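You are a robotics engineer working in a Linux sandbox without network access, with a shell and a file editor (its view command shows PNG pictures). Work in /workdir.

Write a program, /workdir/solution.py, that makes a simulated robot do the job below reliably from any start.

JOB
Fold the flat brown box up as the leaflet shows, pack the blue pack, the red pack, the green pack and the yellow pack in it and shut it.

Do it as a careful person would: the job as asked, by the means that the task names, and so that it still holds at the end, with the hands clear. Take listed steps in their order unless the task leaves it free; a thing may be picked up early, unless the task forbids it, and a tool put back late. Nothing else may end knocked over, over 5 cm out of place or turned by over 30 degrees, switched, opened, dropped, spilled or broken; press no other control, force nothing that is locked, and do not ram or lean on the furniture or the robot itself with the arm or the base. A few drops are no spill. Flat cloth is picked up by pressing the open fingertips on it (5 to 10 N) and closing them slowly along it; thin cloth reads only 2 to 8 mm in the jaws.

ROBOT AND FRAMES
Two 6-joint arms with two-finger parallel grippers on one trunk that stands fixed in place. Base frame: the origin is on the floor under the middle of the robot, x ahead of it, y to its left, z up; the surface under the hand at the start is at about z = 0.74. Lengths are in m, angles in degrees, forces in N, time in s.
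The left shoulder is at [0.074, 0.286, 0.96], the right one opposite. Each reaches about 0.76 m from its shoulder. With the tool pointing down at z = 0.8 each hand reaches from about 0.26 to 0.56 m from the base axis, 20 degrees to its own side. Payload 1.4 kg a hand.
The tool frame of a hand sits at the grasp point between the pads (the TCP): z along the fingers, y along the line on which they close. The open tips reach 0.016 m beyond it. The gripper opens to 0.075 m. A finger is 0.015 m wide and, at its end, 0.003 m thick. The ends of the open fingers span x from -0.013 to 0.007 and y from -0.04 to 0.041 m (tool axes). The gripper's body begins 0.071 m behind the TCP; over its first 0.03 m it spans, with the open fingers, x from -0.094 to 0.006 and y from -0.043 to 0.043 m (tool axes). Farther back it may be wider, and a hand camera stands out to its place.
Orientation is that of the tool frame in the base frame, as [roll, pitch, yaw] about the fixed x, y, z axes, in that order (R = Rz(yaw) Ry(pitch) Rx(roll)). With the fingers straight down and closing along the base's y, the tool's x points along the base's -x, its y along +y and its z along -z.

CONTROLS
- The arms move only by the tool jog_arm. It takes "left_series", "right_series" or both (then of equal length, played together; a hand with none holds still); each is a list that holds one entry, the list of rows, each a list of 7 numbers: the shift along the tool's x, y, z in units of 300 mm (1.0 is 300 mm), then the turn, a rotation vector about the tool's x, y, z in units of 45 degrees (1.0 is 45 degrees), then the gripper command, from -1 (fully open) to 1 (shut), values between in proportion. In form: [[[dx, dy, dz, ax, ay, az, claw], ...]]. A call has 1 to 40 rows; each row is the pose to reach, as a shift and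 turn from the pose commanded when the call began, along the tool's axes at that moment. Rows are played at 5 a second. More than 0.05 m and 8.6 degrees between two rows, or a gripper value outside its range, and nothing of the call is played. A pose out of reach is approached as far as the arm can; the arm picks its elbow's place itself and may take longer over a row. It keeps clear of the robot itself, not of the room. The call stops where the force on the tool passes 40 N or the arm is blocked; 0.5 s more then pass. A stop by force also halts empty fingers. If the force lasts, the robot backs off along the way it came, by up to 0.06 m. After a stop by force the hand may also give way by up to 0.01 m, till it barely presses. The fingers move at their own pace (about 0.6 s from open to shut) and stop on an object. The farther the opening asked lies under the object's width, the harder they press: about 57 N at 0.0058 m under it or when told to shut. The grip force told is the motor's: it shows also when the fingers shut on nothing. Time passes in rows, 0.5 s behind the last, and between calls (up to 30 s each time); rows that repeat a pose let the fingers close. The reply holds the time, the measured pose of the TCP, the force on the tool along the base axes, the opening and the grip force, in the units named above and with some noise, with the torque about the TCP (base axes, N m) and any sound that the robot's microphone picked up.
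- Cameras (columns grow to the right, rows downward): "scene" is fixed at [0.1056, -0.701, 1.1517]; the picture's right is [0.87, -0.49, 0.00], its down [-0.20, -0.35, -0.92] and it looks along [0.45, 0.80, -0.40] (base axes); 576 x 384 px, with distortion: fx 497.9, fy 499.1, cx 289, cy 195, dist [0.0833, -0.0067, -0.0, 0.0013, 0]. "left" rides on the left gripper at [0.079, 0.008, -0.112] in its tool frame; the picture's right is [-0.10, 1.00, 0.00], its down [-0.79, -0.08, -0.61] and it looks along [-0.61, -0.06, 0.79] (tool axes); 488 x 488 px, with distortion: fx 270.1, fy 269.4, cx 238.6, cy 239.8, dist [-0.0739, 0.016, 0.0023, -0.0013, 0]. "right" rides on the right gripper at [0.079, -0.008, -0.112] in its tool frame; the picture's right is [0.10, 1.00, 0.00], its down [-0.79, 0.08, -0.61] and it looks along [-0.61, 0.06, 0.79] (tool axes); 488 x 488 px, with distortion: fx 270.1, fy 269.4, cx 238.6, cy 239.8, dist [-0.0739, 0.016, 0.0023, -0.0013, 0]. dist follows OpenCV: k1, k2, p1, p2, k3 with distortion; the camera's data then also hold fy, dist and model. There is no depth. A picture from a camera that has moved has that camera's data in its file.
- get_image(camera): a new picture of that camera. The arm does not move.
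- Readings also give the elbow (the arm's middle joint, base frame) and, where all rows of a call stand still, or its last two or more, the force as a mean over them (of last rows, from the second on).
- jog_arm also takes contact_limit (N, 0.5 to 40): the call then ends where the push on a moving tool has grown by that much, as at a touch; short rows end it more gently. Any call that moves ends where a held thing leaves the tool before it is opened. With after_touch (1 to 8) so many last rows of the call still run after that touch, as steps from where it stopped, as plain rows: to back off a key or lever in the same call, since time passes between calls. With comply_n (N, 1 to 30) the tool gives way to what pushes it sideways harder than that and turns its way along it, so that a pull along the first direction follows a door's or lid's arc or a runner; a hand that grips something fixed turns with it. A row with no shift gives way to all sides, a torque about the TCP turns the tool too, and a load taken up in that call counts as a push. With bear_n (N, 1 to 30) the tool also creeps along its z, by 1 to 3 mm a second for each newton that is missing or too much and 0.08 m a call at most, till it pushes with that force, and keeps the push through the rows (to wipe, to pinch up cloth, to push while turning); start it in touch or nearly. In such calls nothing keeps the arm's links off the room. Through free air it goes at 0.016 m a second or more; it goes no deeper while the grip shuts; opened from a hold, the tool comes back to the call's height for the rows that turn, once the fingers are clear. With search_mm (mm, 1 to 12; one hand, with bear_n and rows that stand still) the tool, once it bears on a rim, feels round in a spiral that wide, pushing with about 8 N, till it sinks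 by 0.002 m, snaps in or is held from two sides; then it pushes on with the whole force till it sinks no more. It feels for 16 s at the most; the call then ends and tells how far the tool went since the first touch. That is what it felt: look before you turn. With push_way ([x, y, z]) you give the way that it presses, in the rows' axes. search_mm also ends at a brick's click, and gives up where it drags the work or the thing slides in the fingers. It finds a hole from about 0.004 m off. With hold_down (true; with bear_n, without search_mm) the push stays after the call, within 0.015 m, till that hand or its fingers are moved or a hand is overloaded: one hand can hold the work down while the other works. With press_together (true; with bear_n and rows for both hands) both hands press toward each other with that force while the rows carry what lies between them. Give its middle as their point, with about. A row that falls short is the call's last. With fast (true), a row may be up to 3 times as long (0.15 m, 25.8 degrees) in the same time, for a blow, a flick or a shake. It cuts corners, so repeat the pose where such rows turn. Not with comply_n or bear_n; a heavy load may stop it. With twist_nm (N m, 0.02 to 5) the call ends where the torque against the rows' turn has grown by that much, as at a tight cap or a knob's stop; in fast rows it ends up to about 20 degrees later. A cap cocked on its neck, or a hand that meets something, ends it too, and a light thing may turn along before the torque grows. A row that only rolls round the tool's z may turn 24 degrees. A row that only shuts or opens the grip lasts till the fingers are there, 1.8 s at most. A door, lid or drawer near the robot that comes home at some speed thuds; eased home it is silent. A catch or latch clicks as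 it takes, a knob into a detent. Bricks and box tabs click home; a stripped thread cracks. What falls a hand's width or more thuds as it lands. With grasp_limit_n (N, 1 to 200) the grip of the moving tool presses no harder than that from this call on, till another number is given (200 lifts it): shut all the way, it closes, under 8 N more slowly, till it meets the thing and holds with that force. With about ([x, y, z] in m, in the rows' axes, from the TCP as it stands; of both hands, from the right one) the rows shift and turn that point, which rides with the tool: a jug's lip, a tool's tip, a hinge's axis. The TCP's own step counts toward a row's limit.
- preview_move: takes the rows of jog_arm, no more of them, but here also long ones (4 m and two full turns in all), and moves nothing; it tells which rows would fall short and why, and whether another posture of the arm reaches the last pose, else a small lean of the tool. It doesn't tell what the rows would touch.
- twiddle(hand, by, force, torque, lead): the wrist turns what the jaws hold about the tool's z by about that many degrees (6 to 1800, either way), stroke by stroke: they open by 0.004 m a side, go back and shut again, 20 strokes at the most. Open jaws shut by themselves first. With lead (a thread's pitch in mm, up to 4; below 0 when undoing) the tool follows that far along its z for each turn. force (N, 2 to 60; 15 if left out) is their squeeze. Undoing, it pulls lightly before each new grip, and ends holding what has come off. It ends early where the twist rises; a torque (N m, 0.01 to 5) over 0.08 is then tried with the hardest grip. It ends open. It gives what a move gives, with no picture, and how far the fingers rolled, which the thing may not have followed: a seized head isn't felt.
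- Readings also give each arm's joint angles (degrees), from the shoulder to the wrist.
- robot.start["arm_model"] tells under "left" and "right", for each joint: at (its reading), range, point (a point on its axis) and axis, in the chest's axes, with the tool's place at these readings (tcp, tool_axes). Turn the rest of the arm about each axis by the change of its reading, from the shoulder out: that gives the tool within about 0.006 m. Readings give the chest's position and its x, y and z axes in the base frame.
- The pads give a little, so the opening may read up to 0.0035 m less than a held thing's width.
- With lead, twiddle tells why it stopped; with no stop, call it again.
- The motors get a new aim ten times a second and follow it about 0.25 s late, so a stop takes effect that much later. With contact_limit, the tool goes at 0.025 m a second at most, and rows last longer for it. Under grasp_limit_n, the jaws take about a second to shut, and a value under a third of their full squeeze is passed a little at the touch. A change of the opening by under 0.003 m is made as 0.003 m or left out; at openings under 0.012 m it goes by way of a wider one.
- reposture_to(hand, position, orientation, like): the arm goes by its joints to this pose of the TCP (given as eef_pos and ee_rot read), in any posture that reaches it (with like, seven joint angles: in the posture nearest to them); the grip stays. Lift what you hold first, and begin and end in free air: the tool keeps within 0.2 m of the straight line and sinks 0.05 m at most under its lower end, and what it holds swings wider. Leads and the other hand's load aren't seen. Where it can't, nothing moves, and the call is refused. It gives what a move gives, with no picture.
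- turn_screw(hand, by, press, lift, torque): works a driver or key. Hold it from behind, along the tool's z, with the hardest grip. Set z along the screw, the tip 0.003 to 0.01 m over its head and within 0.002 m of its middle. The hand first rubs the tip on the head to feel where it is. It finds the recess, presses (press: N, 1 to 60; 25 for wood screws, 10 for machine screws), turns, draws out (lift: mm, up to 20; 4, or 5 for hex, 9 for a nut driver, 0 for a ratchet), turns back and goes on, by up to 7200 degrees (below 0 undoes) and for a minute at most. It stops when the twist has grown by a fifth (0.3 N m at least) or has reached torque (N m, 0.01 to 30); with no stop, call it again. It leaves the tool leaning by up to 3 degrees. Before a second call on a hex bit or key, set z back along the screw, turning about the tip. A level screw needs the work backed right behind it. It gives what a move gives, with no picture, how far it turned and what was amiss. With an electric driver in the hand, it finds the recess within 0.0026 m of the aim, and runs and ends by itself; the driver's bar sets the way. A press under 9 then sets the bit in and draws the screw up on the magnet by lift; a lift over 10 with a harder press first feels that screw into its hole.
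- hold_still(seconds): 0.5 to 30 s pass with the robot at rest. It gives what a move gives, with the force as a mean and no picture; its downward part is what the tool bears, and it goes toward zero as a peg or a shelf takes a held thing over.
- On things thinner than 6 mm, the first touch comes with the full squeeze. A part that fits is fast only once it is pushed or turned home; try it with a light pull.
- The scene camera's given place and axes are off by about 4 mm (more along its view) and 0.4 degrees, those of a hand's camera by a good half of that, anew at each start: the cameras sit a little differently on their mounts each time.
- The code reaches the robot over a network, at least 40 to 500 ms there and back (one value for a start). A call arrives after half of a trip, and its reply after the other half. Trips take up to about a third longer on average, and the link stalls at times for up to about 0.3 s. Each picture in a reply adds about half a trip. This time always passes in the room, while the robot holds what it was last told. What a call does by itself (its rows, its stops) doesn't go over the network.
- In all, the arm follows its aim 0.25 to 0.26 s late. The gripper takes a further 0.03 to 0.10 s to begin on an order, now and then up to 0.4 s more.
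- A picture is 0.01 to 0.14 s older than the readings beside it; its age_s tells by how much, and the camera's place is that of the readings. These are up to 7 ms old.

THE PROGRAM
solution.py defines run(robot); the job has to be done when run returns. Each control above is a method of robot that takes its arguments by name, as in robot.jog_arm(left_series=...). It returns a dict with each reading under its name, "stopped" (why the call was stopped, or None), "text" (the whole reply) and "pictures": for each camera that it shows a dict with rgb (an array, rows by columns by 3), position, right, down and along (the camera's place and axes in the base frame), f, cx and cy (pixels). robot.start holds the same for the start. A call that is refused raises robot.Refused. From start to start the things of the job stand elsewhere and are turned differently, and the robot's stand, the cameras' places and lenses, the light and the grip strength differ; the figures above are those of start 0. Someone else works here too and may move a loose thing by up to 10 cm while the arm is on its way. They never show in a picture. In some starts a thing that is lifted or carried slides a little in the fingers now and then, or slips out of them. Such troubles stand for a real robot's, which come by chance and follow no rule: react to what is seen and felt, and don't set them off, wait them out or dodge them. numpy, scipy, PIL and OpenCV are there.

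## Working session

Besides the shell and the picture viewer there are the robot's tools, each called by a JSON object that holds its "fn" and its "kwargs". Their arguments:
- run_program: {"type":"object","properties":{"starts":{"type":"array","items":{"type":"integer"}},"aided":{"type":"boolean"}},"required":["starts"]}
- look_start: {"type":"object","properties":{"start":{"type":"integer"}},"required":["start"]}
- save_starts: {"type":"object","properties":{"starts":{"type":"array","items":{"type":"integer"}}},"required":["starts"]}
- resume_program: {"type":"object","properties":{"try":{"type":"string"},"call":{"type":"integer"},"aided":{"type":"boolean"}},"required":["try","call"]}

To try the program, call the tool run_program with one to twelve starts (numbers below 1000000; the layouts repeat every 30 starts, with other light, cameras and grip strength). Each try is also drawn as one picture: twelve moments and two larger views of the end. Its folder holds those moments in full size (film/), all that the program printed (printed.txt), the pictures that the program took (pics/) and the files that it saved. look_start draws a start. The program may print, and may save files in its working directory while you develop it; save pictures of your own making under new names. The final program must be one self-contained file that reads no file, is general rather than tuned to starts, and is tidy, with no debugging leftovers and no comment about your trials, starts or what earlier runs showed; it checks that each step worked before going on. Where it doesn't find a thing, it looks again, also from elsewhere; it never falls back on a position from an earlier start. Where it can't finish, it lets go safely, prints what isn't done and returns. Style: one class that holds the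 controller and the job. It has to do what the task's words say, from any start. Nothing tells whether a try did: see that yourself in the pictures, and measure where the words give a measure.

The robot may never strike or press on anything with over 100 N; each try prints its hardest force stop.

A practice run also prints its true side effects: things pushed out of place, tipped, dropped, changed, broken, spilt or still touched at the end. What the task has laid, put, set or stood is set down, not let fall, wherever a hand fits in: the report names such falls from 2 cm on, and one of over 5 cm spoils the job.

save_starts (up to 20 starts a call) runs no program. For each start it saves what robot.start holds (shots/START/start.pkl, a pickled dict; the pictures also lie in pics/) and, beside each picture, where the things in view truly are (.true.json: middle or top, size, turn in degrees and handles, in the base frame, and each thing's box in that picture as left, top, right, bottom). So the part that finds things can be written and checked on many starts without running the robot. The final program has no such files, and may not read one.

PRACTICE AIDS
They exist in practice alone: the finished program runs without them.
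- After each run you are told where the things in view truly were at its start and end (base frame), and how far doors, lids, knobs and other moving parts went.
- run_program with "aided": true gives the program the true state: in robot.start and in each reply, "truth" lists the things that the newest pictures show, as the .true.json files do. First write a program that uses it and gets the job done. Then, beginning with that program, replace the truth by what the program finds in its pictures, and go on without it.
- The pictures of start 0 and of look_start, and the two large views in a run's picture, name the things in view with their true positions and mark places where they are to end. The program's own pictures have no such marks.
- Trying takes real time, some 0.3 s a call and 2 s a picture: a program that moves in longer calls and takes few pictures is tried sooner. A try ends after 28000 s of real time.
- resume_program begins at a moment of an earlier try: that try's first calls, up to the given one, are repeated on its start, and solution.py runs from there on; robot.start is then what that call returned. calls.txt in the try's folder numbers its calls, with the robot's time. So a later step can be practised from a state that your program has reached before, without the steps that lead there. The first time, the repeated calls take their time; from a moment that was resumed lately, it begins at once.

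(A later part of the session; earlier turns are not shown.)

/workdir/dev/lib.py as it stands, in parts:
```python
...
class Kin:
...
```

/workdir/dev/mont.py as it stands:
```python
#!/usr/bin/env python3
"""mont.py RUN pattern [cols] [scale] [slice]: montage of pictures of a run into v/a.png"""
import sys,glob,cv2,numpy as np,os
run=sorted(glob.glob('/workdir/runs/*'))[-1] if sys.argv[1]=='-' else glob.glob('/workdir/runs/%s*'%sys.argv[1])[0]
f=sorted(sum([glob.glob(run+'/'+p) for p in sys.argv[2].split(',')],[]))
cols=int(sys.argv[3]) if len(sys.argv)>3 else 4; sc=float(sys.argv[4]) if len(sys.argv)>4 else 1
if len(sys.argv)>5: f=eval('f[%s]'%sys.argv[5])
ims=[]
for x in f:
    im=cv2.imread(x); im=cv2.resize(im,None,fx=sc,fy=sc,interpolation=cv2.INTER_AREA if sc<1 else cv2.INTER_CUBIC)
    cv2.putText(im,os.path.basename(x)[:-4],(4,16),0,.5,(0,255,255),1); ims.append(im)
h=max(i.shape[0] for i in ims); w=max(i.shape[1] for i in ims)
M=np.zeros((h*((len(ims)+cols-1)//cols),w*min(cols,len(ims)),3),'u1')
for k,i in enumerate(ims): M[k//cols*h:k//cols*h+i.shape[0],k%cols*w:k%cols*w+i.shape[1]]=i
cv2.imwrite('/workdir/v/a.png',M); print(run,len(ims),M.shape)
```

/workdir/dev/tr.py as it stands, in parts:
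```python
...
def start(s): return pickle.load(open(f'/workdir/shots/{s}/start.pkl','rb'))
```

{"fn": "run_program", "kwargs": {"starts": [2,9], "aided": true}}

```text
start 2: the program ran to its end; ended at 6 s after 4 calls; force stops 0; side effects: none; picture: runs/025_start2/film.png
truly, at the start (base frame, m): flat brown box middle [0.476, 0.093, 0.741], turned -10.0 degrees; blue pack middle [0.39, -0.184, 0.755], turned -106.0 degrees; flat brown box inside top [0.476, 0.094, 0.743], turned -10.0 degrees; red pack middle [0.357, -0.336, 0.754], turned -83.0 degrees; green pack middle [0.598, -0.235, 0.75], turned -100.0 degrees; yellow pack middle [0.592, -0.311, 0.749], turned -106.0 degrees; flat brown box left front ear middle [0.342, 0.015, 0.741], turned to -0.0 degrees (shut 90.0, open 0.0); flat brown box left side middle [0.359, 0.113, 0.741], turned to 0.0 degrees (shut 90.0, open 0.0); flat brown box left back ear middle [0.375, 0.207, 0.741], turned to 0.0 degrees (shut 90.0, open 0.0); flat brown box front wall middle [0.46, -0.003, 0.741], turned to -0.0 degrees (shut 90.0, open 0.0); flat brown box wall top middle [0.455, -0.028, 0.741], turned to -0.0 degrees (shut 90.0, open 0.0); flat brown box inner wall middle [0.451, -0.053, 0.741], turned to 0.0 degrees (shut 90.0, open 0.0); flat brown box back wall middle [0.492, 0.188, 0.741], turned to -0.0 degrees (shut 90.0, open 0.0); flat brown box left lid wing middle [0.401, 0.299, 0.741], turned to 0.0 degrees (shut 90.0, open 0.0); flat brown box right front ear middle [0.577, -0.025, 0.741], turned to -0.0 degrees (shut 90.0, open 0.0); flat brown box right side middle [0.593, 0.072, 0.741], turned to 0.0 degrees (shut 90.0, open 0.0)
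truly, at the end (base frame, m): flat brown box middle [0.476, 0.093, 0.741], turned -10.0 degrees; blue pack middle [0.39, -0.184, 0.755], turned -106.0 degrees; flat brown box inside top [0.476, 0.094, 0.743], turned -10.0 degrees; red pack middle [0.357, -0.336, 0.754], turned -83.0 degrees; green pack middle [0.598, -0.235, 0.75], turned -100.0 degrees; yellow pack middle [0.592, -0.311, 0.749], turned -106.0 degrees; flat brown box left lid wing middle [0.401, 0.299, 0.741], turned to 0.0 degrees (shut 90.0, open 0.0); flat brown box left back ear middle [0.375, 0.207, 0.741], turned to 0.0 degrees (shut 90.0, open 0.0); flat brown box lid flap middle [0.522, 0.364, 0.741], turned to 0.0 degrees (shut 90.0, open 0.0); flat brown box lid middle [0.508, 0.278, 0.741], turned to 0.0 degrees (shut 90.0, open 0.0); flat brown box back wall middle [0.492, 0.188, 0.741], turned to -0.0 degrees (shut 90.0, open 0.0); flat brown box left side middle [0.359, 0.113, 0.741], turned to 0.0 degrees (shut 90.0, open 0.0); flat brown box right lid wing middle [0.616, 0.263, 0.741], turned to 0.0 degrees (shut 90.0, open 0.0); flat brown box inner wall middle [0.451, -0.053, 0.741], turned to 0.0 degrees (shut 90.0, open 0.0); flat brown box right back ear middle [0.609, 0.167, 0.741], turned to 0.0 degrees (shut 90.0, open 0.0); flat brown box left front ear middle [0.342, 0.015, 0.741], turned to -0.0 degrees (shut 90.0, open 0.0)
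truly, parts that move: flat brown box left front ear turns from 90 (shut) to 0 (open) degrees: -0 at the start, -0 to -0 on the way, -0 at the end; flat brown box left side turns from 90 (shut) to 0 (open) degrees: 0 at the start, 0 to 0 on the way, 0 at the end; flat brown box left back ear turns from 90 (shut) to 0 (open) degrees: 0 at the start, 0 to 0 on the way, 0 at the end; flat brown box front wall turns from 90 (shut) to 0 (open) degrees: -0 at the start, -0 to -0 on the way, -0 at the end; flat brown box wall top turns from 90 (shut) to 0 (open) degrees: -0 at the start, -0 to -0 on the way, -0 at the end; flat brown box inner wall turns from 90 (shut) to 0 (open) degrees: 0 at the start, 0 to 0 on the way, 0 at the end; flat brown box back wall turns from 90 (shut) to 0 (open) degrees: -0 at the start, -0 to -0 on the way, -0 at the end; flat brown box left lid wing turns from 90 (shut) to 0 (open) degrees: 0 at the start, 0 to 0 on the way, 0 at the end

start 9: the program ran to its end; ended at 5 s after 4 calls; force stops 0; side effects: none; picture: runs/025_start9/film.png
truly, at the start (base frame, m): flat brown box middle [0.475, 0.093, 0.741], turned 9.0 degrees; blue pack middle [0.586, -0.176, 0.755], turned 123.0 degrees; flat brown box inside top [0.474, 0.095, 0.743], turned 9.0 degrees; red pack middle [0.44, -0.226, 0.754], turned -90.0 degrees; green pack middle [0.595, -0.289, 0.75], turned -20.0 degrees; yellow pack middle [0.75, -0.247, 0.749], turned 48.0 degrees; flat brown box left side middle [0.357, 0.075, 0.741], turned to 0.0 degrees (shut 90.0, open 0.0); flat brown box left back ear middle [0.342, 0.17, 0.741], turned to 0.0 degrees (shut 90.0, open 0.0); flat brown box left front ear middle [0.373, -0.024, 0.741],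 turned to -0.0 degrees (shut 90.0, open 0.0); flat brown box back wall middle [0.46, 0.189, 0.741], turned to -0.0 degrees (shut 90.0, open 0.0); flat brown box front wall middle [0.49, -0.003, 0.741], turned to -0.0 degrees (shut 90.0, open 0.0); flat brown box left lid wing middle [0.337, 0.265, 0.741], turned to 0.0 degrees (shut 90.0, open 0.0); flat brown box wall top middle [0.494, -0.028, 0.741], turned to -0.0 degrees (shut 90.0, open 0.0); flat brown box inner wall middle [0.498, -0.053, 0.741], turned to 0.0 degrees (shut 90.0, open 0.0); flat brown box lid middle [0.445, 0.279, 0.741], turned to -0.0 degrees (shut 90.0, open 0.0); flat brown box right side middle [0.592, 0.112, 0.741], turned to 0.0 degrees (shut 90.0, open 0.0)
truly, at the end (base frame, m): flat brown box middle [0.475, 0.093, 0.741], turned 9.0 degrees; blue pack middle [0.586, -0.176, 0.755], turned 123.0 degrees; flat brown box inside top [0.474, 0.095, 0.743], turned 9.0 degrees; red pack middle [0.44, -0.226, 0.754], turned -90.0 degrees; green pack middle [0.595, -0.289, 0.75], turned -20.0 degrees; yellow pack middle [0.75, -0.247, 0.749], turned 48.0 degrees; flat brown box left lid wing middle [0.337, 0.265, 0.741], turned to 0.0 degrees (shut 90.0, open 0.0); flat brown box lid flap middle [0.432, 0.365, 0.741], turned to 0.0 degrees (shut 90.0, open 0.0); flat brown box lid middle [0.445, 0.279, 0.741], turned to -0.0 degrees (shut 90.0, open 0.0); flat brown box left back ear middle [0.342, 0.17, 0.741], turned to 0.0 degrees (shut 90.0, open 0.0); flat brown box back wall middle [0.46, 0.189, 0.741], turned to -0.0 degrees (shut 90.0, open 0.0); flat brown box right lid wing middle [0.553, 0.299, 0.741], turned to 0.0 degrees (shut 90.0, open 0.0); flat brown box left side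 middle [0.357, 0.075, 0.741], turned to 0.0 degrees (shut 90.0, open 0.0); flat brown box right back ear middle [0.577, 0.206, 0.741], turned to 0.0 degrees (shut 90.0, open 0.0); flat brown box left front ear middle [0.373, -0.024, 0.741], turned to -0.0 degrees (shut 90.0, open 0.0); flat brown box inner wall middle [0.498, -0.053, 0.741], turned to 0.0 degrees (shut 90.0, open 0.0)
truly, parts that move: flat brown box left side turns from 90 (shut) to 0 (open) degrees: 0 at the start, 0 to 0 on the way, 0 at the end; flat brown box left back ear turns from 90 (shut) to 0 (open) degrees: 0 at the start, 0 to 0 on the way, 0 at the end; flat brown box left front ear turns from 90 (shut) to 0 (open) degrees: -0 at the start, -0 to -0 on the way, -0 at the end; flat brown box back wall turns from 90 (shut) to 0 (open) degrees: -0 at the start, -0 to -0 on the way, -0 at the end; flat brown box front wall turns from 90 (shut) to 0 (open) degrees: -0 at the start, -0 to -0 on the way, -0 at the end; flat brown box left lid wing turns from 90 (shut) to 0 (open) degrees: 0 at the start, 0 to 0 on the way, 0 at the end; flat brown box wall top turns from 90 (shut) to 0 (open) degrees: -0 at the start, -0 to -0 on the way, -0 at the end; flat brown box inner wall turns from 90 (shut) to 0 (open) degrees: 0 at the start, 0 to 0 on the way, 0 at the end
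```

```bash
cd /workdir; tail -n 5 runs/02[56]*/out.txt; python3 dev/mont.py 025 'pics/*left.png,pics/*right.png' 8 0.45
```

```text
==> runs/025_start2/out.txt <==
    1 box ([0.476, 0.093, 0.741], -10.0, 0) {}
left 0 3000
right 0 3000

==> runs/025_start9/out.txt <==
    1 box ([0.475, 0.093, 0.741], 9.0, 0) {}
left 0 3000
right 0 3000
/workdir/runs/025_start9 2 (220, 440, 3)
```

View /workdir/v/a.png

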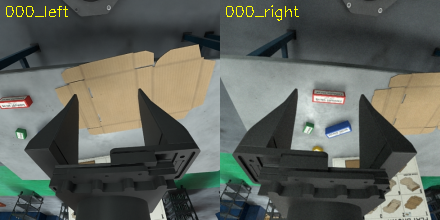

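```bash
cd /workdir; ls; ls dev runs | head -100; cat dev/lib.py
```

```text
dev
o
pics
runs
shots
solution.py
start0
v
dev:
__pycache__
an1.py
an2.py
an3.py
an4.py
an5.py
an6.py
flat.py
lib.py
mont.py
tr.py

runs:
003_start0
004_start14
005_start0
006_start14
007_start14
008_start2
009_start2
010_start2
011_start2
012_start2
013_start9
014_start9
015_start9
016_start9
017_start14
018_start14
019_start14
020_start14
021_start14
022_start14
023_start14
024_start14
025_start2
025_start9
import numpy as np, pickle, time, os
from scipy.spatial.transform import Rotation as Rot
np.set_printoptions(precision=4,suppress=True,linewidth=200)
H=('left','right'); IDX=[0,1,3,4,5,6]
def rv(v): return Rot.from_rotvec(v).as_matrix()
def logR(R): return Rot.from_matrix(R).as_rotvec()
def rpy(a): return Rot.from_euler('xyz',a,degrees=True).as_matrix()
def Rz(d): return rv([0,0,np.radians(d)])
def Rx(d): return rv([np.radians(d),0,0])
def Ry(d): return rv([0,np.radians(d),0])
DOWN=np.diag([-1.,1,-1])
def unit(v): v=np.asarray(v,float); return v/np.linalg.norm(v)
def frame(z,x):
    z=unit(z); x=np.asarray(x,float); x=unit(x-z*(x@z)); return np.c_[x,np.cross(z,x),z]
def rod(a,t):
    K=np.array([[0,-a[2],a[1]],[a[2],0,-a[0]],[-a[1],a[0],0]]); return np.eye(3)+np.sin(t)*K+(1-np.cos(t))*K@K
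class Kin:
    def __init__(s,m,chest):
        s.q0=np.radians(np.array(m['at'])[IDX]); s.lim=np.radians(np.array(m['range'])[IDX])
        s.pt=np.array(m['point'])[IDX]+chest; s.ax=np.array(m['axis'])[IDX]; s.ax/=np.linalg.norm(s.ax,axis=1)[:,None]
        s.p0=np.array(m['tcp'])+chest; s.R0=Rot.from_matrix(np.array(m['tool_axes']).T).as_matrix()
    def fk(s,q,full=False):
        R=np.eye(3); t=np.zeros(3); P=[];A=[]
        for i in range(6):
            P.append(R@s.pt[i]+t); A.append(R@s.ax[i])
            Ri=rod(s.ax[i],q[i]-s.q0[i]); t=R@(s.pt[i]-Ri@s.pt[i])+t; R=R@Ri
        p=R@s.p0+t
        if not full: return p,R@s.R0
        P=np.array(P);A=np.array(A)
        return p,R@s.R0,np.r_[np.cross(A,p-P).T,A.T],P
    def ik(s,p,R,q,n=40):
        q=np.array(q,float); W=np.array([1,1,1,.2,.2,.2])
        for k in range(n):
            a,B,J,_=s.fk(q,True); e=np.r_[p-a,logR(R@B.T)]*W
            if np.abs(e).max()<1e-5: break
            J=J*W[:,None]; d=np.linalg.solve(J.T@J+1e-5*np.eye(6),J.T@e)
            d*=min(1,.4/np.abs(d).max()); q=np.clip(q+d,s.lim[:,0],s.lim[:,1])
        return q,np.linalg.norm(e)
class Bot:
    def __init__(s,robot,model=None):
        s.robot=robot; s.r=robot.start; s.log=[]; s.n=0
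        m=robot.start.get('arm_model') or model
        s.kin={h:Kin(m[h],np.array(s.r['chest position'])) for h in H}
        s.cmd={h:s.pose(h) for h in H}; s.grip={h:1-2*s.r[h+'_opening']/.075 for h in H}
        for h in H: s.grip[h]=float(np.clip(s.grip[h],-1,1))
        s.truth={}
    def pose(s,h): return np.array(s.r[h+'_eef_pos']),rpy(s.r[h+'_ee_rot'])
    def q(s,h): return np.radians(np.array(s.r[h+'_joint angles'])[IDX])
    def F(s,h): return np.array(s.r.get(h+'_mean force',s.r[h+'_contact_force']))
    def rec(s,kind,r,**k):
        s.n+=1
        s.log.append(dict(kind=kind,n=s.n,r={a:b for a,b in r.items() if a not in('text',)},read={a:b for a,b in s.r.items() if a not in('text','pictures','truth')},cmd=dict(s.cmd),grip=dict(s.grip),**k))
        if r.get('truth'): s.truth.update({t['name'].replace('flat brown box ',''):t for t in r['truth']})
    def save(s): pickle.dump(s.log,open('log.pkl','wb'))
    def pic(s,c):
        r=s.robot.get_image(camera=c); s.rec('pic',r,cam=c); return r['pictures'][c]
    def rows(s,paths,**kw):
        """paths: hand -> list of (p,R,g), equal length"""
        n=len(next(iter(paths.values())))
        for h,P in paths.items():
            q=s.q(h)
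            for i,(p,R,g) in enumerate(P):
                q,e=s.kin[h].ik(p,R,q)
                if e>1e-3: s.save(); raise RuntimeError('unreachable %s row %d %s %s'%(h,i,p,np.degrees(q).round()))
        for a in range(0,n,40):
            args={}
            for h,P in paths.items():
                p0,R0=s.cmd[h]
                args[h+'_series']=[[[float(x) for x in np.r_[R0.T@(p-p0)/.3,np.degrees(logR(R0.T@R))/45,g]] for p,R,g in P[a:a+40]]]
            r=s.robot.jog_arm(**args,**kw); s.r=r
            for h,P in paths.items():
                p,R,g=P[a:a+40][-1]; s.cmd[h]=(np.array(p),R); s.grip[h]=g
            s.rec('jog',r,kw=kw)
            extra=[l for l in r['text'].split('\n') if not l.startswith(('t:','left_','right_','chest','left joints allow','right joints allow'))]
            if extra or r['stopped']: print('  call',s.n,'STOP' if r['stopped'] else '',r['stopped'],extra)
            if any('out of reach' in l for l in extra): s.save(); raise RuntimeError(extra)
            if r['stopped']:
                for h in paths: s.cmd[h]=s.pose(h)
                return r
        return r
    def go(s,left=None,right=None,step=.03,ang=7,hold=0,**kw):
        """each hand: list of waypoints (p,R,g) with None = keep; same number of waypoints"""
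        W={h:(w if isinstance(w,list) else [w]) for h,w in zip(H,(left,right)) if w is not None}
        cur={h:(s.cmd[h][0],s.cmd[h][1],s.grip[h]) for h in W}; paths={h:[] for h in W}
        for i in range(max(len(w) for w in W.values())):
            nxt={}
            for h,w in W.items():
                t=w[min(i,len(w)-1)]; t=tuple(t)+(None,)*(3-len(t))
                nxt[h]=tuple(cur[h][j] if t[j] is None else (np.array(t[j],float) if j<2 else t[j]) for j in range(3))
            n=int(np.ceil(max(1e-6,max(max(np.linalg.norm(nxt[h][0]-cur[h][0])/step,np.degrees(np.linalg.norm(logR(cur[h][1].T@nxt[h][1])))/ang) for h in W))))
            for h in W:
                w=logR(cur[h][1].T@nxt[h][1])
                for k in range(1,n+1): paths[h].append((cur[h][0]+(nxt[h][0]-cur[h][0])*k/n,cur[h][1]@rv(w*k/n),nxt[h][2]))
            cur=nxt
        for h in W: paths[h]+= [paths[h][-1]]*hold
        return s.rows(paths,**kw)
    def show(s,h,tag=''):
        p,R=s.pose(h); c,C=s.cmd[h]
        print(tag,s.n,h,'p',p,'p-cmd mm',np.round((p-c)*1e3,1),'rot',np.round(np.degrees(logR(R@C.T)),1),'F',s.F(h),'open',s.r[h+'_opening'])
    def angles(s,*cams):
        s.truth={}
        for c in cams or ['scene']: s.pic(c)
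        b=s.truth.get('flat brown box')
        print('   ',s.n,'box',b and (b['centre'],b['yaw'],b['tilt']),{k:t['now'] for k,t in s.truth.items() if 'now' in t and abs(t['now'])>0.5})
def campose(c): return np.array(c['position']),Rot.from_matrix(np.c_[c['right'],c['down'],c['along']]).as_matrix()
def project(c,X,pose=None):
    p,R=pose or campose(c); Y=(np.asarray(X)-p)@R; z=np.maximum(Y[...,2],1e-3); x=Y[...,0]/z; y=Y[...,1]/z
    k1,k2,p1,p2,k3=c['dist']; r2=np.minimum(x*x+y*y,4); d=1+k1*r2+k2*r2*r2
    return np.stack([c['f']*(x*d+2*p1*x*y+p2*(r2+2*x*x))+c['cx'],c['fy']*(y*d+p1*(r2+2*y*y)+2*p2*x*y)+c['cy']],-1)
TIP=np.array([0,0,.016])
def T(tip,R,g=None): return (np.asarray(tip,float)-R@TIP,R,g)
def tool(az,tilt,roll):
    """fingers lean so that they point along azimuth az by tilt; roll = yaw of the hand"""
    a=np.radians(az); return rv(np.radians(tilt)*np.array([np.sin(a),-np.cos(a),0]))@Rz(roll)@DOWN
def boxframe(b):
    t=b.truth['flat brown box']; c=np.array(t['centre']); c[2]=.74; R=Rz(t['yaw'])
    return (lambda x,y,z: c+R@np.array([x,y,z])),R,t['yaw']
KP=np.array([80,80,80,10,10,10.]); FR=np.radians([.3,1.1,.95,.7,.72,.65])
class Bot2(Bot):
    """waypoints are (tip,R,g,F): tip place, orientation, grip, force to exert"""
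    def __init__(s,robot,model=None):
        super().__init__(robot,model)
        s.des={h:(s.tip(h),s.pose(h)[1],s.grip[h],np.zeros(3)) for h in H}; s.qd={h:s.q(h) for h in H}; s.fo={h:np.zeros(6) for h in H}
    def tip(s,h): p,R=s.pose(h); return p+R@TIP
    def mv(s,left=None,right=None,step=.025,ang=5,hold=0,**kw):
        W={h:(w if isinstance(w,list) else [w]) for h,w in zip(H,(left,right)) if w is not None}
        cur={h:s.des[h] for h in W}; paths={h:[] for h in W}
        for i in range(max(len(w) for w in W.values())):
            nxt={}
            for h,w in W.items():
                t=w[min(i,len(w)-1)]; t=tuple(t)+(None,)*(4-len(t))
                nxt[h]=tuple(cur[h][j] if t[j] is None else (np.array(t[j],float) if j!=2 else t[j]) for j in range(4))
            n=int(np.ceil(max(1e-6,max(max(np.linalg.norm(nxt[h][0]-cur[h][0])/step,np.linalg.norm(nxt[h][3]-cur[h][3])/2,np.degrees(np.linalg.norm(logR(cur[h][1].T@nxt[h][1])))/ang) for h in W))))
            for h in W:
                a,b=cur[h],nxt[h]; w=logR(a[1].T@b[1]); k_=s.kin[h]
                for k in range(1,n+1):
                    tip=a[0]+(b[0]-a[0])*k/n; R=a[1]@rv(w*k/n); F=a[3]+(b[3]-a[3])*k/n
                    q,e=k_.ik(tip-R@TIP,R,s.qd[h])
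                    if e>1e-3: s.save(); raise RuntimeError('unreachable %s %s %s'%(h,tip,np.degrees(q).round()))
                    J=k_.fk(q,True)[2]; tau=J.T@np.r_[F,np.cross(R@TIP,F)]
                    s.fo[h]=np.clip(s.fo[h]+6*(q-s.qd[h]),-FR,FR); s.qd[h]=q
                    paths[h].append(k_.fk(q+s.fo[h]+tau/KP)+(b[2],))
            cur=nxt
        s.des.update(cur)
        for h in W: paths[h]+= [paths[h][-1]]*hold
        return s.rows(paths,**kw)
    def show(s,h,tag=''):
        p=s.tip(h); R=s.pose(h)[1]; c,C=s.des[h][:2]; qc,_=s.kin[h].ik(*s.cmd[h],s.q(h))
        print(tag,s.n,h[0],'tip',p,'err',np.round((p-c)*1e3,1),'rot',np.round(np.degrees(logR(R@C.T)),1),'F',s.F(h).round(1),'dq',np.degrees(qc-s.q(h)).round(1))
import copy
_rec=Bot.rec
def rec2(s,kind,r,**k):
    _rec(s,kind,r,state=copy.deepcopy((getattr(s,'des',None),getattr(s,'qd',None),getattr(s,'fo',None))),**k)
Bot.rec=rec2
def resume(robot,run,call):
    from tr import start
    L=pickle.load(open('/workdir/runs/%s/log.pkl'%run,'rb')); e=L[call-1]
    st=dict(e['read']); st['arm_model']=start(int(run.split('start')[-1])%30)['arm_model']
    class R: pass
    r=R(); r.start=st; b=Bot2(r); b.robot=robot; b.cmd=dict(e['cmd']); b.grip=dict(e['grip']); b.des,b.qd,b.fo=e['state']; b.log=L[:call]; b.n=call
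    return b
```

```bash
cd /workdir; cat solution.py; cat dev/flat.py; cat o; cat dev/mont.py; cat dev/tr.py
```

```text
import sys; sys.path.insert(0,'/workdir/dev')
from lib import *
def run(robot):
    sys.stdout=open('out.txt','w',buffering=1)
    b=Bot2(robot); b.angles()
    B,RB,yaw=boxframe(b); rng=np.random.default_rng(1)
    b.mv(right=([.3,-.33,.93],),step=.045)
    for h,sg in (('left',1),('right',-1)):
        n=0; az0=-40*sg; tries=0
        while n<14 and tries<3000:
            tries+=1
            tip=B(rng.uniform(-.14,.1),rng.uniform(-.14,.2),rng.uniform(.05,.13)); R=tool(az0+rng.uniform(-120,120),rng.uniform(0,45),az0+rng.uniform(-100,100))
            cam=tip+R@[.079,0,-.128]; d=R@[-.61,0,.79]
            if d[2]>-.55 or tip[0]<.33: continue
            look=cam+d*(.74-cam[2])/d[2]
            if np.linalg.norm(look-B(0,.04,0))>.16: continue
            q=b.qd[h]; a=b.des[h]; ok=True; w=logR(a[1].T@R)
            for t in np.linspace(.1,1,10):
                Rt=a[1]@rv(w*t); q,e=b.kin[h].ik(a[0]+(tip-a[0])*t-Rt@TIP,Rt,q)
                if e>1e-4 or (np.abs(q[3:])>np.radians([83,83,112])).any(): ok=False; break
            if not ok: continue
            b.mv(**{h:(tip,R,-1)},step=.04,ang=7.5,hold=2); b.pic(h); n+=1
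        print(h,n,tries)
        if h=='left':
            b.mv(left=(b.des[h][0]+[0,0,.03],),step=.04); b.mv(left=([.33,.36,.9],tool(0,10,0)),step=.04,ang=7.5)
    b.save()
from lib import *; import cv2
from scipy.ndimage import map_coordinates
HALF=np.array([(0,-167),(36,-167),(37,-170),(70,-170),(71,-167),(89,-167),(89,-124),(96,-124),(96,-119),(96.5,-127),(131,-127),(140,-108),(140,-72),(141.5,-72),(141.5,72),(140,72),(140,103),(131,122),(98,122),(93,124),(104,131),(113,140),(122,152),(129,166),(129,234),(94,249),(92,256),(87,258),(75,293.5),(0,293.5)])/1e3
def samples(half,step=.004):
    P=[];N=[]
    for a,b in zip(half[:-1],half[1:]):
        L=np.linalg.norm(b-a)
        if L<.0075: continue
        n=max(1,int(L/step)); t=(np.arange(n)+.5)/n; t=(.002+t*(L-.004))/L
        P.append(a+t[:,None]*(b-a)); N.append(np.tile([(b-a)[1]/L,-(b-a)[0]/L],(n,1)))
    P=np.vstack(P);N=np.vstack(N); return np.r_[P,P*[-1,1]],np.r_[N,N*[-1,1]]
def fit(c,cen,yaw,pose=None,half=HALF):
    P,N=samples(half); Rb=Rz(yaw); X=np.c_[P,0*P[:,0]]@Rb.T+[cen[0],cen[1],.743]; Nn=np.c_[N,0*N[:,0]]@Rb.T
    im=c['rgb'].astype('f4'); br=cv2.GaussianBlur(im[...,0]-im[...,2],(0,0),.7); lum=cv2.blur(im.max(2),(3,3)); dark=cv2.dilate(cv2.morphologyEx((lum<62).astype('u1'),cv2.MORPH_OPEN,np.ones((6,6),'u1')),np.ones((5,5),'u1'))
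    p0,R0=pose or campose(c); x=np.zeros(6)
    ps=lambda x:(p0+x[:3],rv(x[3:])@R0)
    for rng in (24,16,10,6,4,3,3):
        uv=project(c,X,ps(x)); n=project(c,X+Nn*.001,ps(x))-uv; t=project(c,X+np.cross([0,0,1],Nn)*.001,ps(x))-uv; t/=np.linalg.norm(t,axis=1)[:,None]
        m=np.c_[t[:,1],-t[:,0]]; m*=np.sign((m*n).sum(1))[:,None]
        d=np.arange(-rng-1,rng+1.01,.5); S=uv[:,None]+d[None,:,None]*m[:,None]
        v=map_coordinates(br,[S[...,1],S[...,0]],order=1,mode='nearest'); g=v[:,:-2]-v[:,2:]; d=d[1:-1]
        j=g[:,1:-1].argmax(1)+1; i=np.arange(len(j)); a,b,e=g[i,j-1],g[i,j],g[i,j+1]
        off=d[j]+.5*np.clip(.5*(a-e)/np.minimum(a-2*b+e,-1e-6),-1,1); tgt=uv+off[:,None]*m
        ok=(b>6)&(tgt>3).all(1)&(tgt<np.array(br.shape[::-1])-4).all(1); ok&=map_coordinates(dark,[tgt[:,1],tgt[:,0]],order=0)==0
        for it in range(4):
            res=lambda x:((project(c,X[ok],ps(x))-tgt[ok])*m[ok]).sum(1)
            r=res(x); J=np.stack([(res(x+np.eye(6)[k]*1e-5)-r)/1e-5 for k in range(6)],1); w=1/(1+(r/(rng/5))**2)
            Pr=np.diag(1/np.r_[[.02]*3,[.1]*3]**2); Hs=J.T@(J*w[:,None])+Pr; x-=np.linalg.solve(Hs,J.T@(w*r)+Pr@x)
    r=res(x); return ps(x),ok.sum(),np.median(np.abs(r)),np.linalg.inv(Hs)
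if __name__=='__main__':
    from an5 import ortho
    L=pickle.load(open('/workdir/runs/004_start14/log.pkl','rb')); acc=0;W=0;out=[]
    for e in L:
        if e['kind']=='pic' and e['cam']=='left':
            c=e['r']['pictures']['left']; pose,n,r,C=fit(c,[.405,.094],-1.6); p0,R0=campose(c)
            tp=np.array(e['read']['left_eef_pos']); tt=pose[0]+pose[1]@R0.T@(tp-p0)
            print(e['n'],n,round(r,2),'tcp err',np.round((tt-tp)*1e3,1),'rot',np.degrees(logR(pose[1]@R0.T)).round(1),'sd',(np.sqrt(np.diag(C))[:3]*1e3).round(1),e['read']['left_joint angles'])
            if n>120 and r<.6:
                o=ortho(c,[.405,.094],-1.6,pose,.00025).astype('f4'); u,v=np.meshgrid(np.arange(-.2,.32,.00025),np.arange(-.16,.16,.00025))
                X=np.stack([v,u,0*u],-1)@Rz(-1.6).T+[.405,.094,.743]; D=X-pose[0]; w=(np.abs(D[...,2])/np.linalg.norm(D,axis=-1)**2)**4
                w*=cv2.erode((cv2.morphologyEx((o.max(2)>62).astype('u1'),cv2.MORPH_CLOSE,np.ones((25,25),'u1'))),np.ones((21,21),'u1'))
                acc=acc+o*w[...,None]; W=W+w
    im=(acc/(W[...,None]+1e-9)).astype('u1')[:660].copy()
    cv2.polylines(im,[np.round(np.c_[(HALF[:,1]+.2),(.16-HALF[:,0])]/.00025*8).astype('i4')],False,(255,0,0),1,cv2.LINE_AA,3)
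    for y in (-.126,-.119,-.074,.074,.119,.257): cv2.line(im,(int((y+.2)/.00025),600),(int((y+.2)/.00025),900),(255,0,0))
    cv2.imwrite('/workdir/v/a.png',im[:,80:2000])
#!/bin/bash
cat $(ls -d /workdir/runs/* | tail -1)/out.txt; cat $(ls -d /workdir/runs/* | tail -1)/printed.txt | tail -20
#!/usr/bin/env python3
"""mont.py RUN pattern [cols] [scale] [slice]: montage of pictures of a run into v/a.png"""
import sys,glob,cv2,numpy as np,os
run=sorted(glob.glob('/workdir/runs/*'))[-1] if sys.argv[1]=='-' else glob.glob('/workdir/runs/%s*'%sys.argv[1])[0]
f=sorted(sum([glob.glob(run+'/'+p) for p in sys.argv[2].split(',')],[]))
cols=int(sys.argv[3]) if len(sys.argv)>3 else 4; sc=float(sys.argv[4]) if len(sys.argv)>4 else 1
if len(sys.argv)>5: f=eval('f[%s]'%sys.argv[5])
ims=[]
for x in f:
    im=cv2.imread(x); im=cv2.resize(im,None,fx=sc,fy=sc,interpolation=cv2.INTER_AREA if sc<1 else cv2.INTER_CUBIC)
    cv2.putText(im,os.path.basename(x)[:-4],(4,16),0,.5,(0,255,255),1); ims.append(im)
h=max(i.shape[0] for i in ims); w=max(i.shape[1] for i in ims)
M=np.zeros((h*((len(ims)+cols-1)//cols),w*min(cols,len(ims)),3),'u1')
for k,i in enumerate(ims): M[k//cols*h:k//cols*h+i.shape[0],k%cols*w:k%cols*w+i.shape[1]]=i
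cv2.imwrite('/workdir/v/a.png',M); print(run,len(ims),M.shape)
import json, numpy as np, pickle
def truth(s):
    d={}
    for c in ['scene','left','right']:
        for t in json.load(open(f'/workdir/shots/{s}/pics/000_{c}.true.json'))['things']:
            d.setdefault(t['name'],t)
    return d
def start(s): return pickle.load(open(f'/workdir/shots/{s}/start.pkl','rb'))
```

View /workdir/start0/pics/000_scene.png

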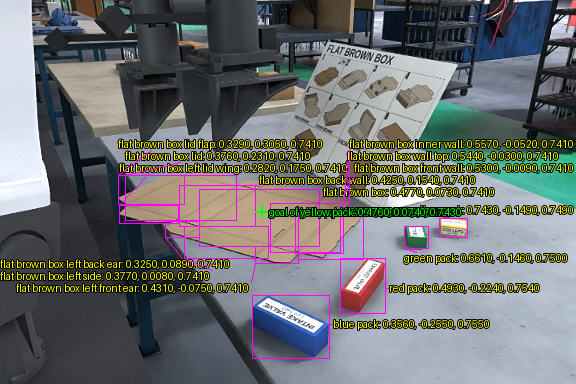

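```bash
cd /workdir; sed -i 's/(np.abs(q\[3:\])>np.radians(\[83,83,112\])).any()/(np.minimum(q-b.kin[h].lim[:,0],b.kin[h].lim[:,1]-q)<.08).any()/' solution.py; python3 -c "
import sys; sys.path.insert(0,'dev')
from lib import *; from tr import *
s=start(2); b=Kin(s['arm_model']['left'],np.array(s['chest position'])); print(np.degrees(b.lim).round(), b.pt, b.ax, np.degrees(b.q0))
print(s['pictures']['left'].keys())
"
```

```text
[[-148.  173.]
 [ -88.  118.]
 [   2.  175.]
 [ -88.   88.]
 [   2.  178.]
 [-118.  118.]] [[0.06   0.2999 0.9191]
 [0.0742 0.2858 0.96  ]
 [0.1316 0.2289 1.2113]
 [0.3104 0.0518 1.1936]
 [0.3389 0.0237 1.1199]
 [0.3113 0.0515 1.0843]] [[ 0.      0.     -1.    ]
 [ 0.7037  0.7105  0.    ]
 [ 0.7037  0.7105  0.    ]
 [ 0.7037  0.7105  0.    ]
 [ 0.7105 -0.7037  0.0076]
 [-0.0124 -0.0017  0.9999]] [44.72 17.84 89.95 71.78 90.57 44.13]
dict_keys(['position', 'right', 'down', 'along', 'f', 'cx', 'cy', 'fy', 'dist', 'model', 'age_s', 'rgb'])
```

{"fn": "run_program", "kwargs": {"starts": [2,9], "aided": true}}

```text
start 2: the program crashed; ended at 8 s after 7 calls; force stops 0; side effects: none; picture: runs/026_start2/film.png
truly, at the start (base frame, m): flat brown box middle [0.476, 0.093, 0.741], turned -10.0 degrees; blue pack middle [0.39, -0.184, 0.755], turned -106.0 degrees; flat brown box inside top [0.476, 0.094, 0.743], turned -10.0 degrees; red pack middle [0.357, -0.336, 0.754], turned -83.0 degrees; green pack middle [0.598, -0.235, 0.75], turned -100.0 degrees; yellow pack middle [0.592, -0.311, 0.749], turned -106.0 degrees; flat brown box left front ear middle [0.342, 0.015, 0.741], turned to -0.0 degrees (shut 90.0, open 0.0); flat brown box left side middle [0.359, 0.113, 0.741], turned to 0.0 degrees (shut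 90.0, open 0.0); flat brown box left back ear middle [0.375, 0.207, 0.741], turned to 0.0 degrees (shut 90.0, open 0.0); flat brown box front wall middle [0.46, -0.003, 0.741], turned to -0.0 degrees (shut 90.0, open 0.0); flat brown box wall top middle [0.455, -0.028, 0.741], turned to -0.0 degrees (shut 90.0, open 0.0); flat brown box inner wall middle [0.451, -0.053, 0.741], turned to 0.0 degrees (shut 90.0, open 0.0); flat brown box back wall middle [0.492, 0.188, 0.741], turned to -0.0 degrees (shut 90.0, open 0.0); flat brown box left lid wing middle [0.401, 0.299, 0.741], turned to 0.0 degrees (shut 90.0, open 0.0); flat brown box right front ear middle [0.577, -0.025, 0.741], turned to -0.0 degrees (shut 90.0, open 0.0); flat brown box right side middle [0.593, 0.072, 0.741], turned to 0.0 degrees (shut 90.0, open 0.0)
truly, at the end (base frame, m): flat brown box middle [0.476, 0.093, 0.741], turned -10.0 degrees; blue pack middle [0.39, -0.184, 0.755], turned -106.0 degrees; flat brown box inside top [0.476, 0.094, 0.743], turned -10.0 degrees; red pack middle [0.357, -0.336, 0.754], turned -83.0 degrees; green pack middle [0.598, -0.235, 0.75], turned -100.0 degrees; yellow pack middle [0.592, -0.311, 0.749], turned -106.0 degrees; flat brown box left back ear middle [0.375, 0.207, 0.741], turned to 0.0 degrees (shut 90.0, open 0.0); flat brown box back wall middle [0.492, 0.188, 0.741], turned to -0.0 degrees (shut 90.0, open 0.0); flat brown box left lid wing middle [0.401, 0.299, 0.741], turned to 0.0 degrees (shut 90.0, open 0.0); flat brown box lid middle [0.508, 0.278, 0.741], turned to 0.0 degrees (shut 90.0, open 0.0); flat brown box left side middle [0.359, 0.113, 0.741], turned to 0.0 degrees (shut 90.0, open 0.0); flat brown box lid flap middle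 [0.522, 0.364, 0.741], turned to 0.0 degrees (shut 90.0, open 0.0); flat brown box right lid wing middle [0.616, 0.263, 0.741], turned to 0.0 degrees (shut 90.0, open 0.0); flat brown box right back ear middle [0.609, 0.167, 0.741], turned to 0.0 degrees (shut 90.0, open 0.0); flat brown box right side middle [0.593, 0.072, 0.741], turned to 0.0 degrees (shut 90.0, open 0.0); flat brown box front wall middle [0.46, -0.003, 0.741], turned to -0.0 degrees (shut 90.0, open 0.0)
truly, parts that move: flat brown box left front ear turns from 90 (shut) to 0 (open) degrees: -0 at the start, -0 to -0 on the way, -0 at the end; flat brown box left side turns from 90 (shut) to 0 (open) degrees: 0 at the start, 0 to 0 on the way, 0 at the end; flat brown box left back ear turns from 90 (shut) to 0 (open) degrees: 0 at the start, 0 to 0 on the way, 0 at the end; flat brown box front wall turns from 90 (shut) to 0 (open) degrees: -0 at the start, -0 to -0 on the way, -0 at the end; flat brown box wall top turns from 90 (shut) to 0 (open) degrees: -0 at the start, -0 to -0 on the way, -0 at the end; flat brown box inner wall turns from 90 (shut) to 0 (open) degrees: 0 at the start, 0 to 0 on the way, 0 at the end; flat brown box back wall turns from 90 (shut) to 0 (open) degrees: -0 at the start, -0 to -0 on the way, -0 at the end; flat brown box left lid wing turns from 90 (shut) to 0 (open) degrees: 0 at the start, 0 to 0 on the way, 0 at the end
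Traceback (most recent call last):
  File "solution.py", line 22, in run
    b.mv(**{h:(tip,R,-1)},step=.04,ang=7.5,hold=2); b.pic(h); n+=1
    ~~~~^^^^^^^^^^^^^^^^^^^^^^^^^^^^^^^^^^^^^^^^^^
  File "/workdir/dev/lib.py", line 146, in mv
    return s.rows(paths,**kw)
           ~~~~~~^^^^^^^^^^^^
  File "/workdir/dev/lib.py", line 70, in rows
    r=s.robot.jog_arm(**args,**kw); s.r=r
Refused: row 1 steps farther than a row can; nothing moved

start 9: the program crashed; ended at 6 s after 7 calls; force stops 0; side effects: none; picture: runs/026_start9/film.png
truly, at the start (base frame, m): flat brown box middle [0.475, 0.093, 0.741], turned 9.0 degrees; blue pack middle [0.586, -0.176, 0.755], turned 123.0 degrees; flat brown box inside top [0.474, 0.095, 0.743], turned 9.0 degrees; red pack middle [0.44, -0.226, 0.754], turned -90.0 degrees; green pack middle [0.595, -0.289, 0.75], turned -20.0 degrees; yellow pack middle [0.75, -0.247, 0.749], turned 48.0 degrees; flat brown box left side middle [0.357, 0.075, 0.741], turned to 0.0 degrees (shut 90.0, open 0.0); flat brown box left back ear middle [0.342, 0.17, 0.741], turned to 0.0 degrees (shut 90.0, open 0.0); flat brown box left front ear middle [0.373, -0.024, 0.741], turned to -0.0 degrees (shut 90.0, open 0.0); flat brown box back wall middle [0.46, 0.189, 0.741], turned to -0.0 degrees (shut 90.0, open 0.0); flat brown box front wall middle [0.49, -0.003, 0.741], turned to -0.0 degrees (shut 90.0, open 0.0); flat brown box left lid wing middle [0.337, 0.265, 0.741], turned to 0.0 degrees (shut 90.0, open 0.0); flat brown box wall top middle [0.494, -0.028, 0.741], turned to -0.0 degrees (shut 90.0, open 0.0); flat brown box inner wall middle [0.498, -0.053, 0.741], turned to 0.0 degrees (shut 90.0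, open 0.0); flat brown box lid middle [0.445, 0.279, 0.741], turned to -0.0 degrees (shut 90.0, open 0.0); flat brown box right side middle [0.592, 0.112, 0.741], turned to 0.0 degrees (shut 90.0, open 0.0)
truly, at the end (base frame, m): flat brown box middle [0.475, 0.093, 0.741], turned 9.0 degrees; blue pack middle [0.586, -0.176, 0.755], turned 123.0 degrees; flat brown box inside top [0.474, 0.095, 0.743], turned 9.0 degrees; red pack middle [0.44, -0.226, 0.754], turned -90.0 degrees; green pack middle [0.595, -0.289, 0.75], turned -20.0 degrees; yellow pack middle [0.75, -0.247, 0.749], turned 48.0 degrees; flat brown box left back ear middle [0.342, 0.17, 0.741], turned to 0.0 degrees (shut 90.0, open 0.0); flat brown box left lid wing middle [0.337, 0.265, 0.741], turned to 0.0 degrees (shut 90.0, open 0.0); flat brown box back wall middle [0.46, 0.189, 0.741], turned to -0.0 degrees (shut 90.0, open 0.0); flat brown box lid middle [0.445, 0.279, 0.741], turned to -0.0 degrees (shut 90.0, open 0.0); flat brown box left side middle [0.357, 0.075, 0.741], turned to 0.0 degrees (shut 90.0, open 0.0); flat brown box lid flap middle [0.432, 0.365, 0.741], turned to 0.0 degrees (shut 90.0, open 0.0); flat brown box right lid wing middle [0.553, 0.299, 0.741], turned to 0.0 degrees (shut 90.0, open 0.0); flat brown box right back ear middle [0.577, 0.206, 0.741], turned to 0.0 degrees (shut 90.0, open 0.0); flat brown box right side middle [0.592, 0.112, 0.741], turned to 0.0 degrees (shut 90.0, open 0.0); flat brown box left front ear middle [0.373, -0.024, 0.741], turned to -0.0 degrees (shut 90.0, open 0.0)
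truly, parts that move: flat brown box left side turns from 90 (shut) to 0 (open) degrees: 0 at the start, 0 to 0 on the way, 0 at the end; flat brown box left back ear turns from 90 (shut) to 0 (open) degrees: 0 at the start, 0 to 0 on the way, 0 at the end; flat brown box left front ear turns from 90 (shut) to 0 (open) degrees: -0 at the start, -0 to -0 on the way, -0 at the end; flat brown box back wall turns from 90 (shut) to 0 (open) degrees: -0 at the start, -0 to -0 on the way, -0 at the end; flat brown box front wall turns from 90 (shut) to 0 (open) degrees: -0 at the start, -0 to -0 on the way, -0 at the end; flat brown box left lid wing turns from 90 (shut) to 0 (open) degrees: 0 at the start, 0 to 0 on the way, 0 at the end; flat brown box wall top turns from 90 (shut) to 0 (open) degrees: -0 at the start, -0 to -0 on the way, -0 at the end; flat brown box inner wall turns from 90 (shut) to 0 (open) degrees: 0 at the start, 0 to 0 on the way, 0 at the end
Traceback (most recent call last):
  File "solution.py", line 22, in run
    b.mv(**{h:(tip,R,-1)},step=.04,ang=7.5,hold=2); b.pic(h); n+=1
    ~~~~^^^^^^^^^^^^^^^^^^^^^^^^^^^^^^^^^^^^^^^^^^
  File "/workdir/dev/lib.py", line 146, in mv
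    return s.rows(paths,**kw)
           ~~~~~~^^^^^^^^^^^^
  File "/workdir/dev/lib.py", line 70, in rows
    r=s.robot.jog_arm(**args,**kw); s.r=r
Refused: row 1 steps farther than a row can; nothing moved
```

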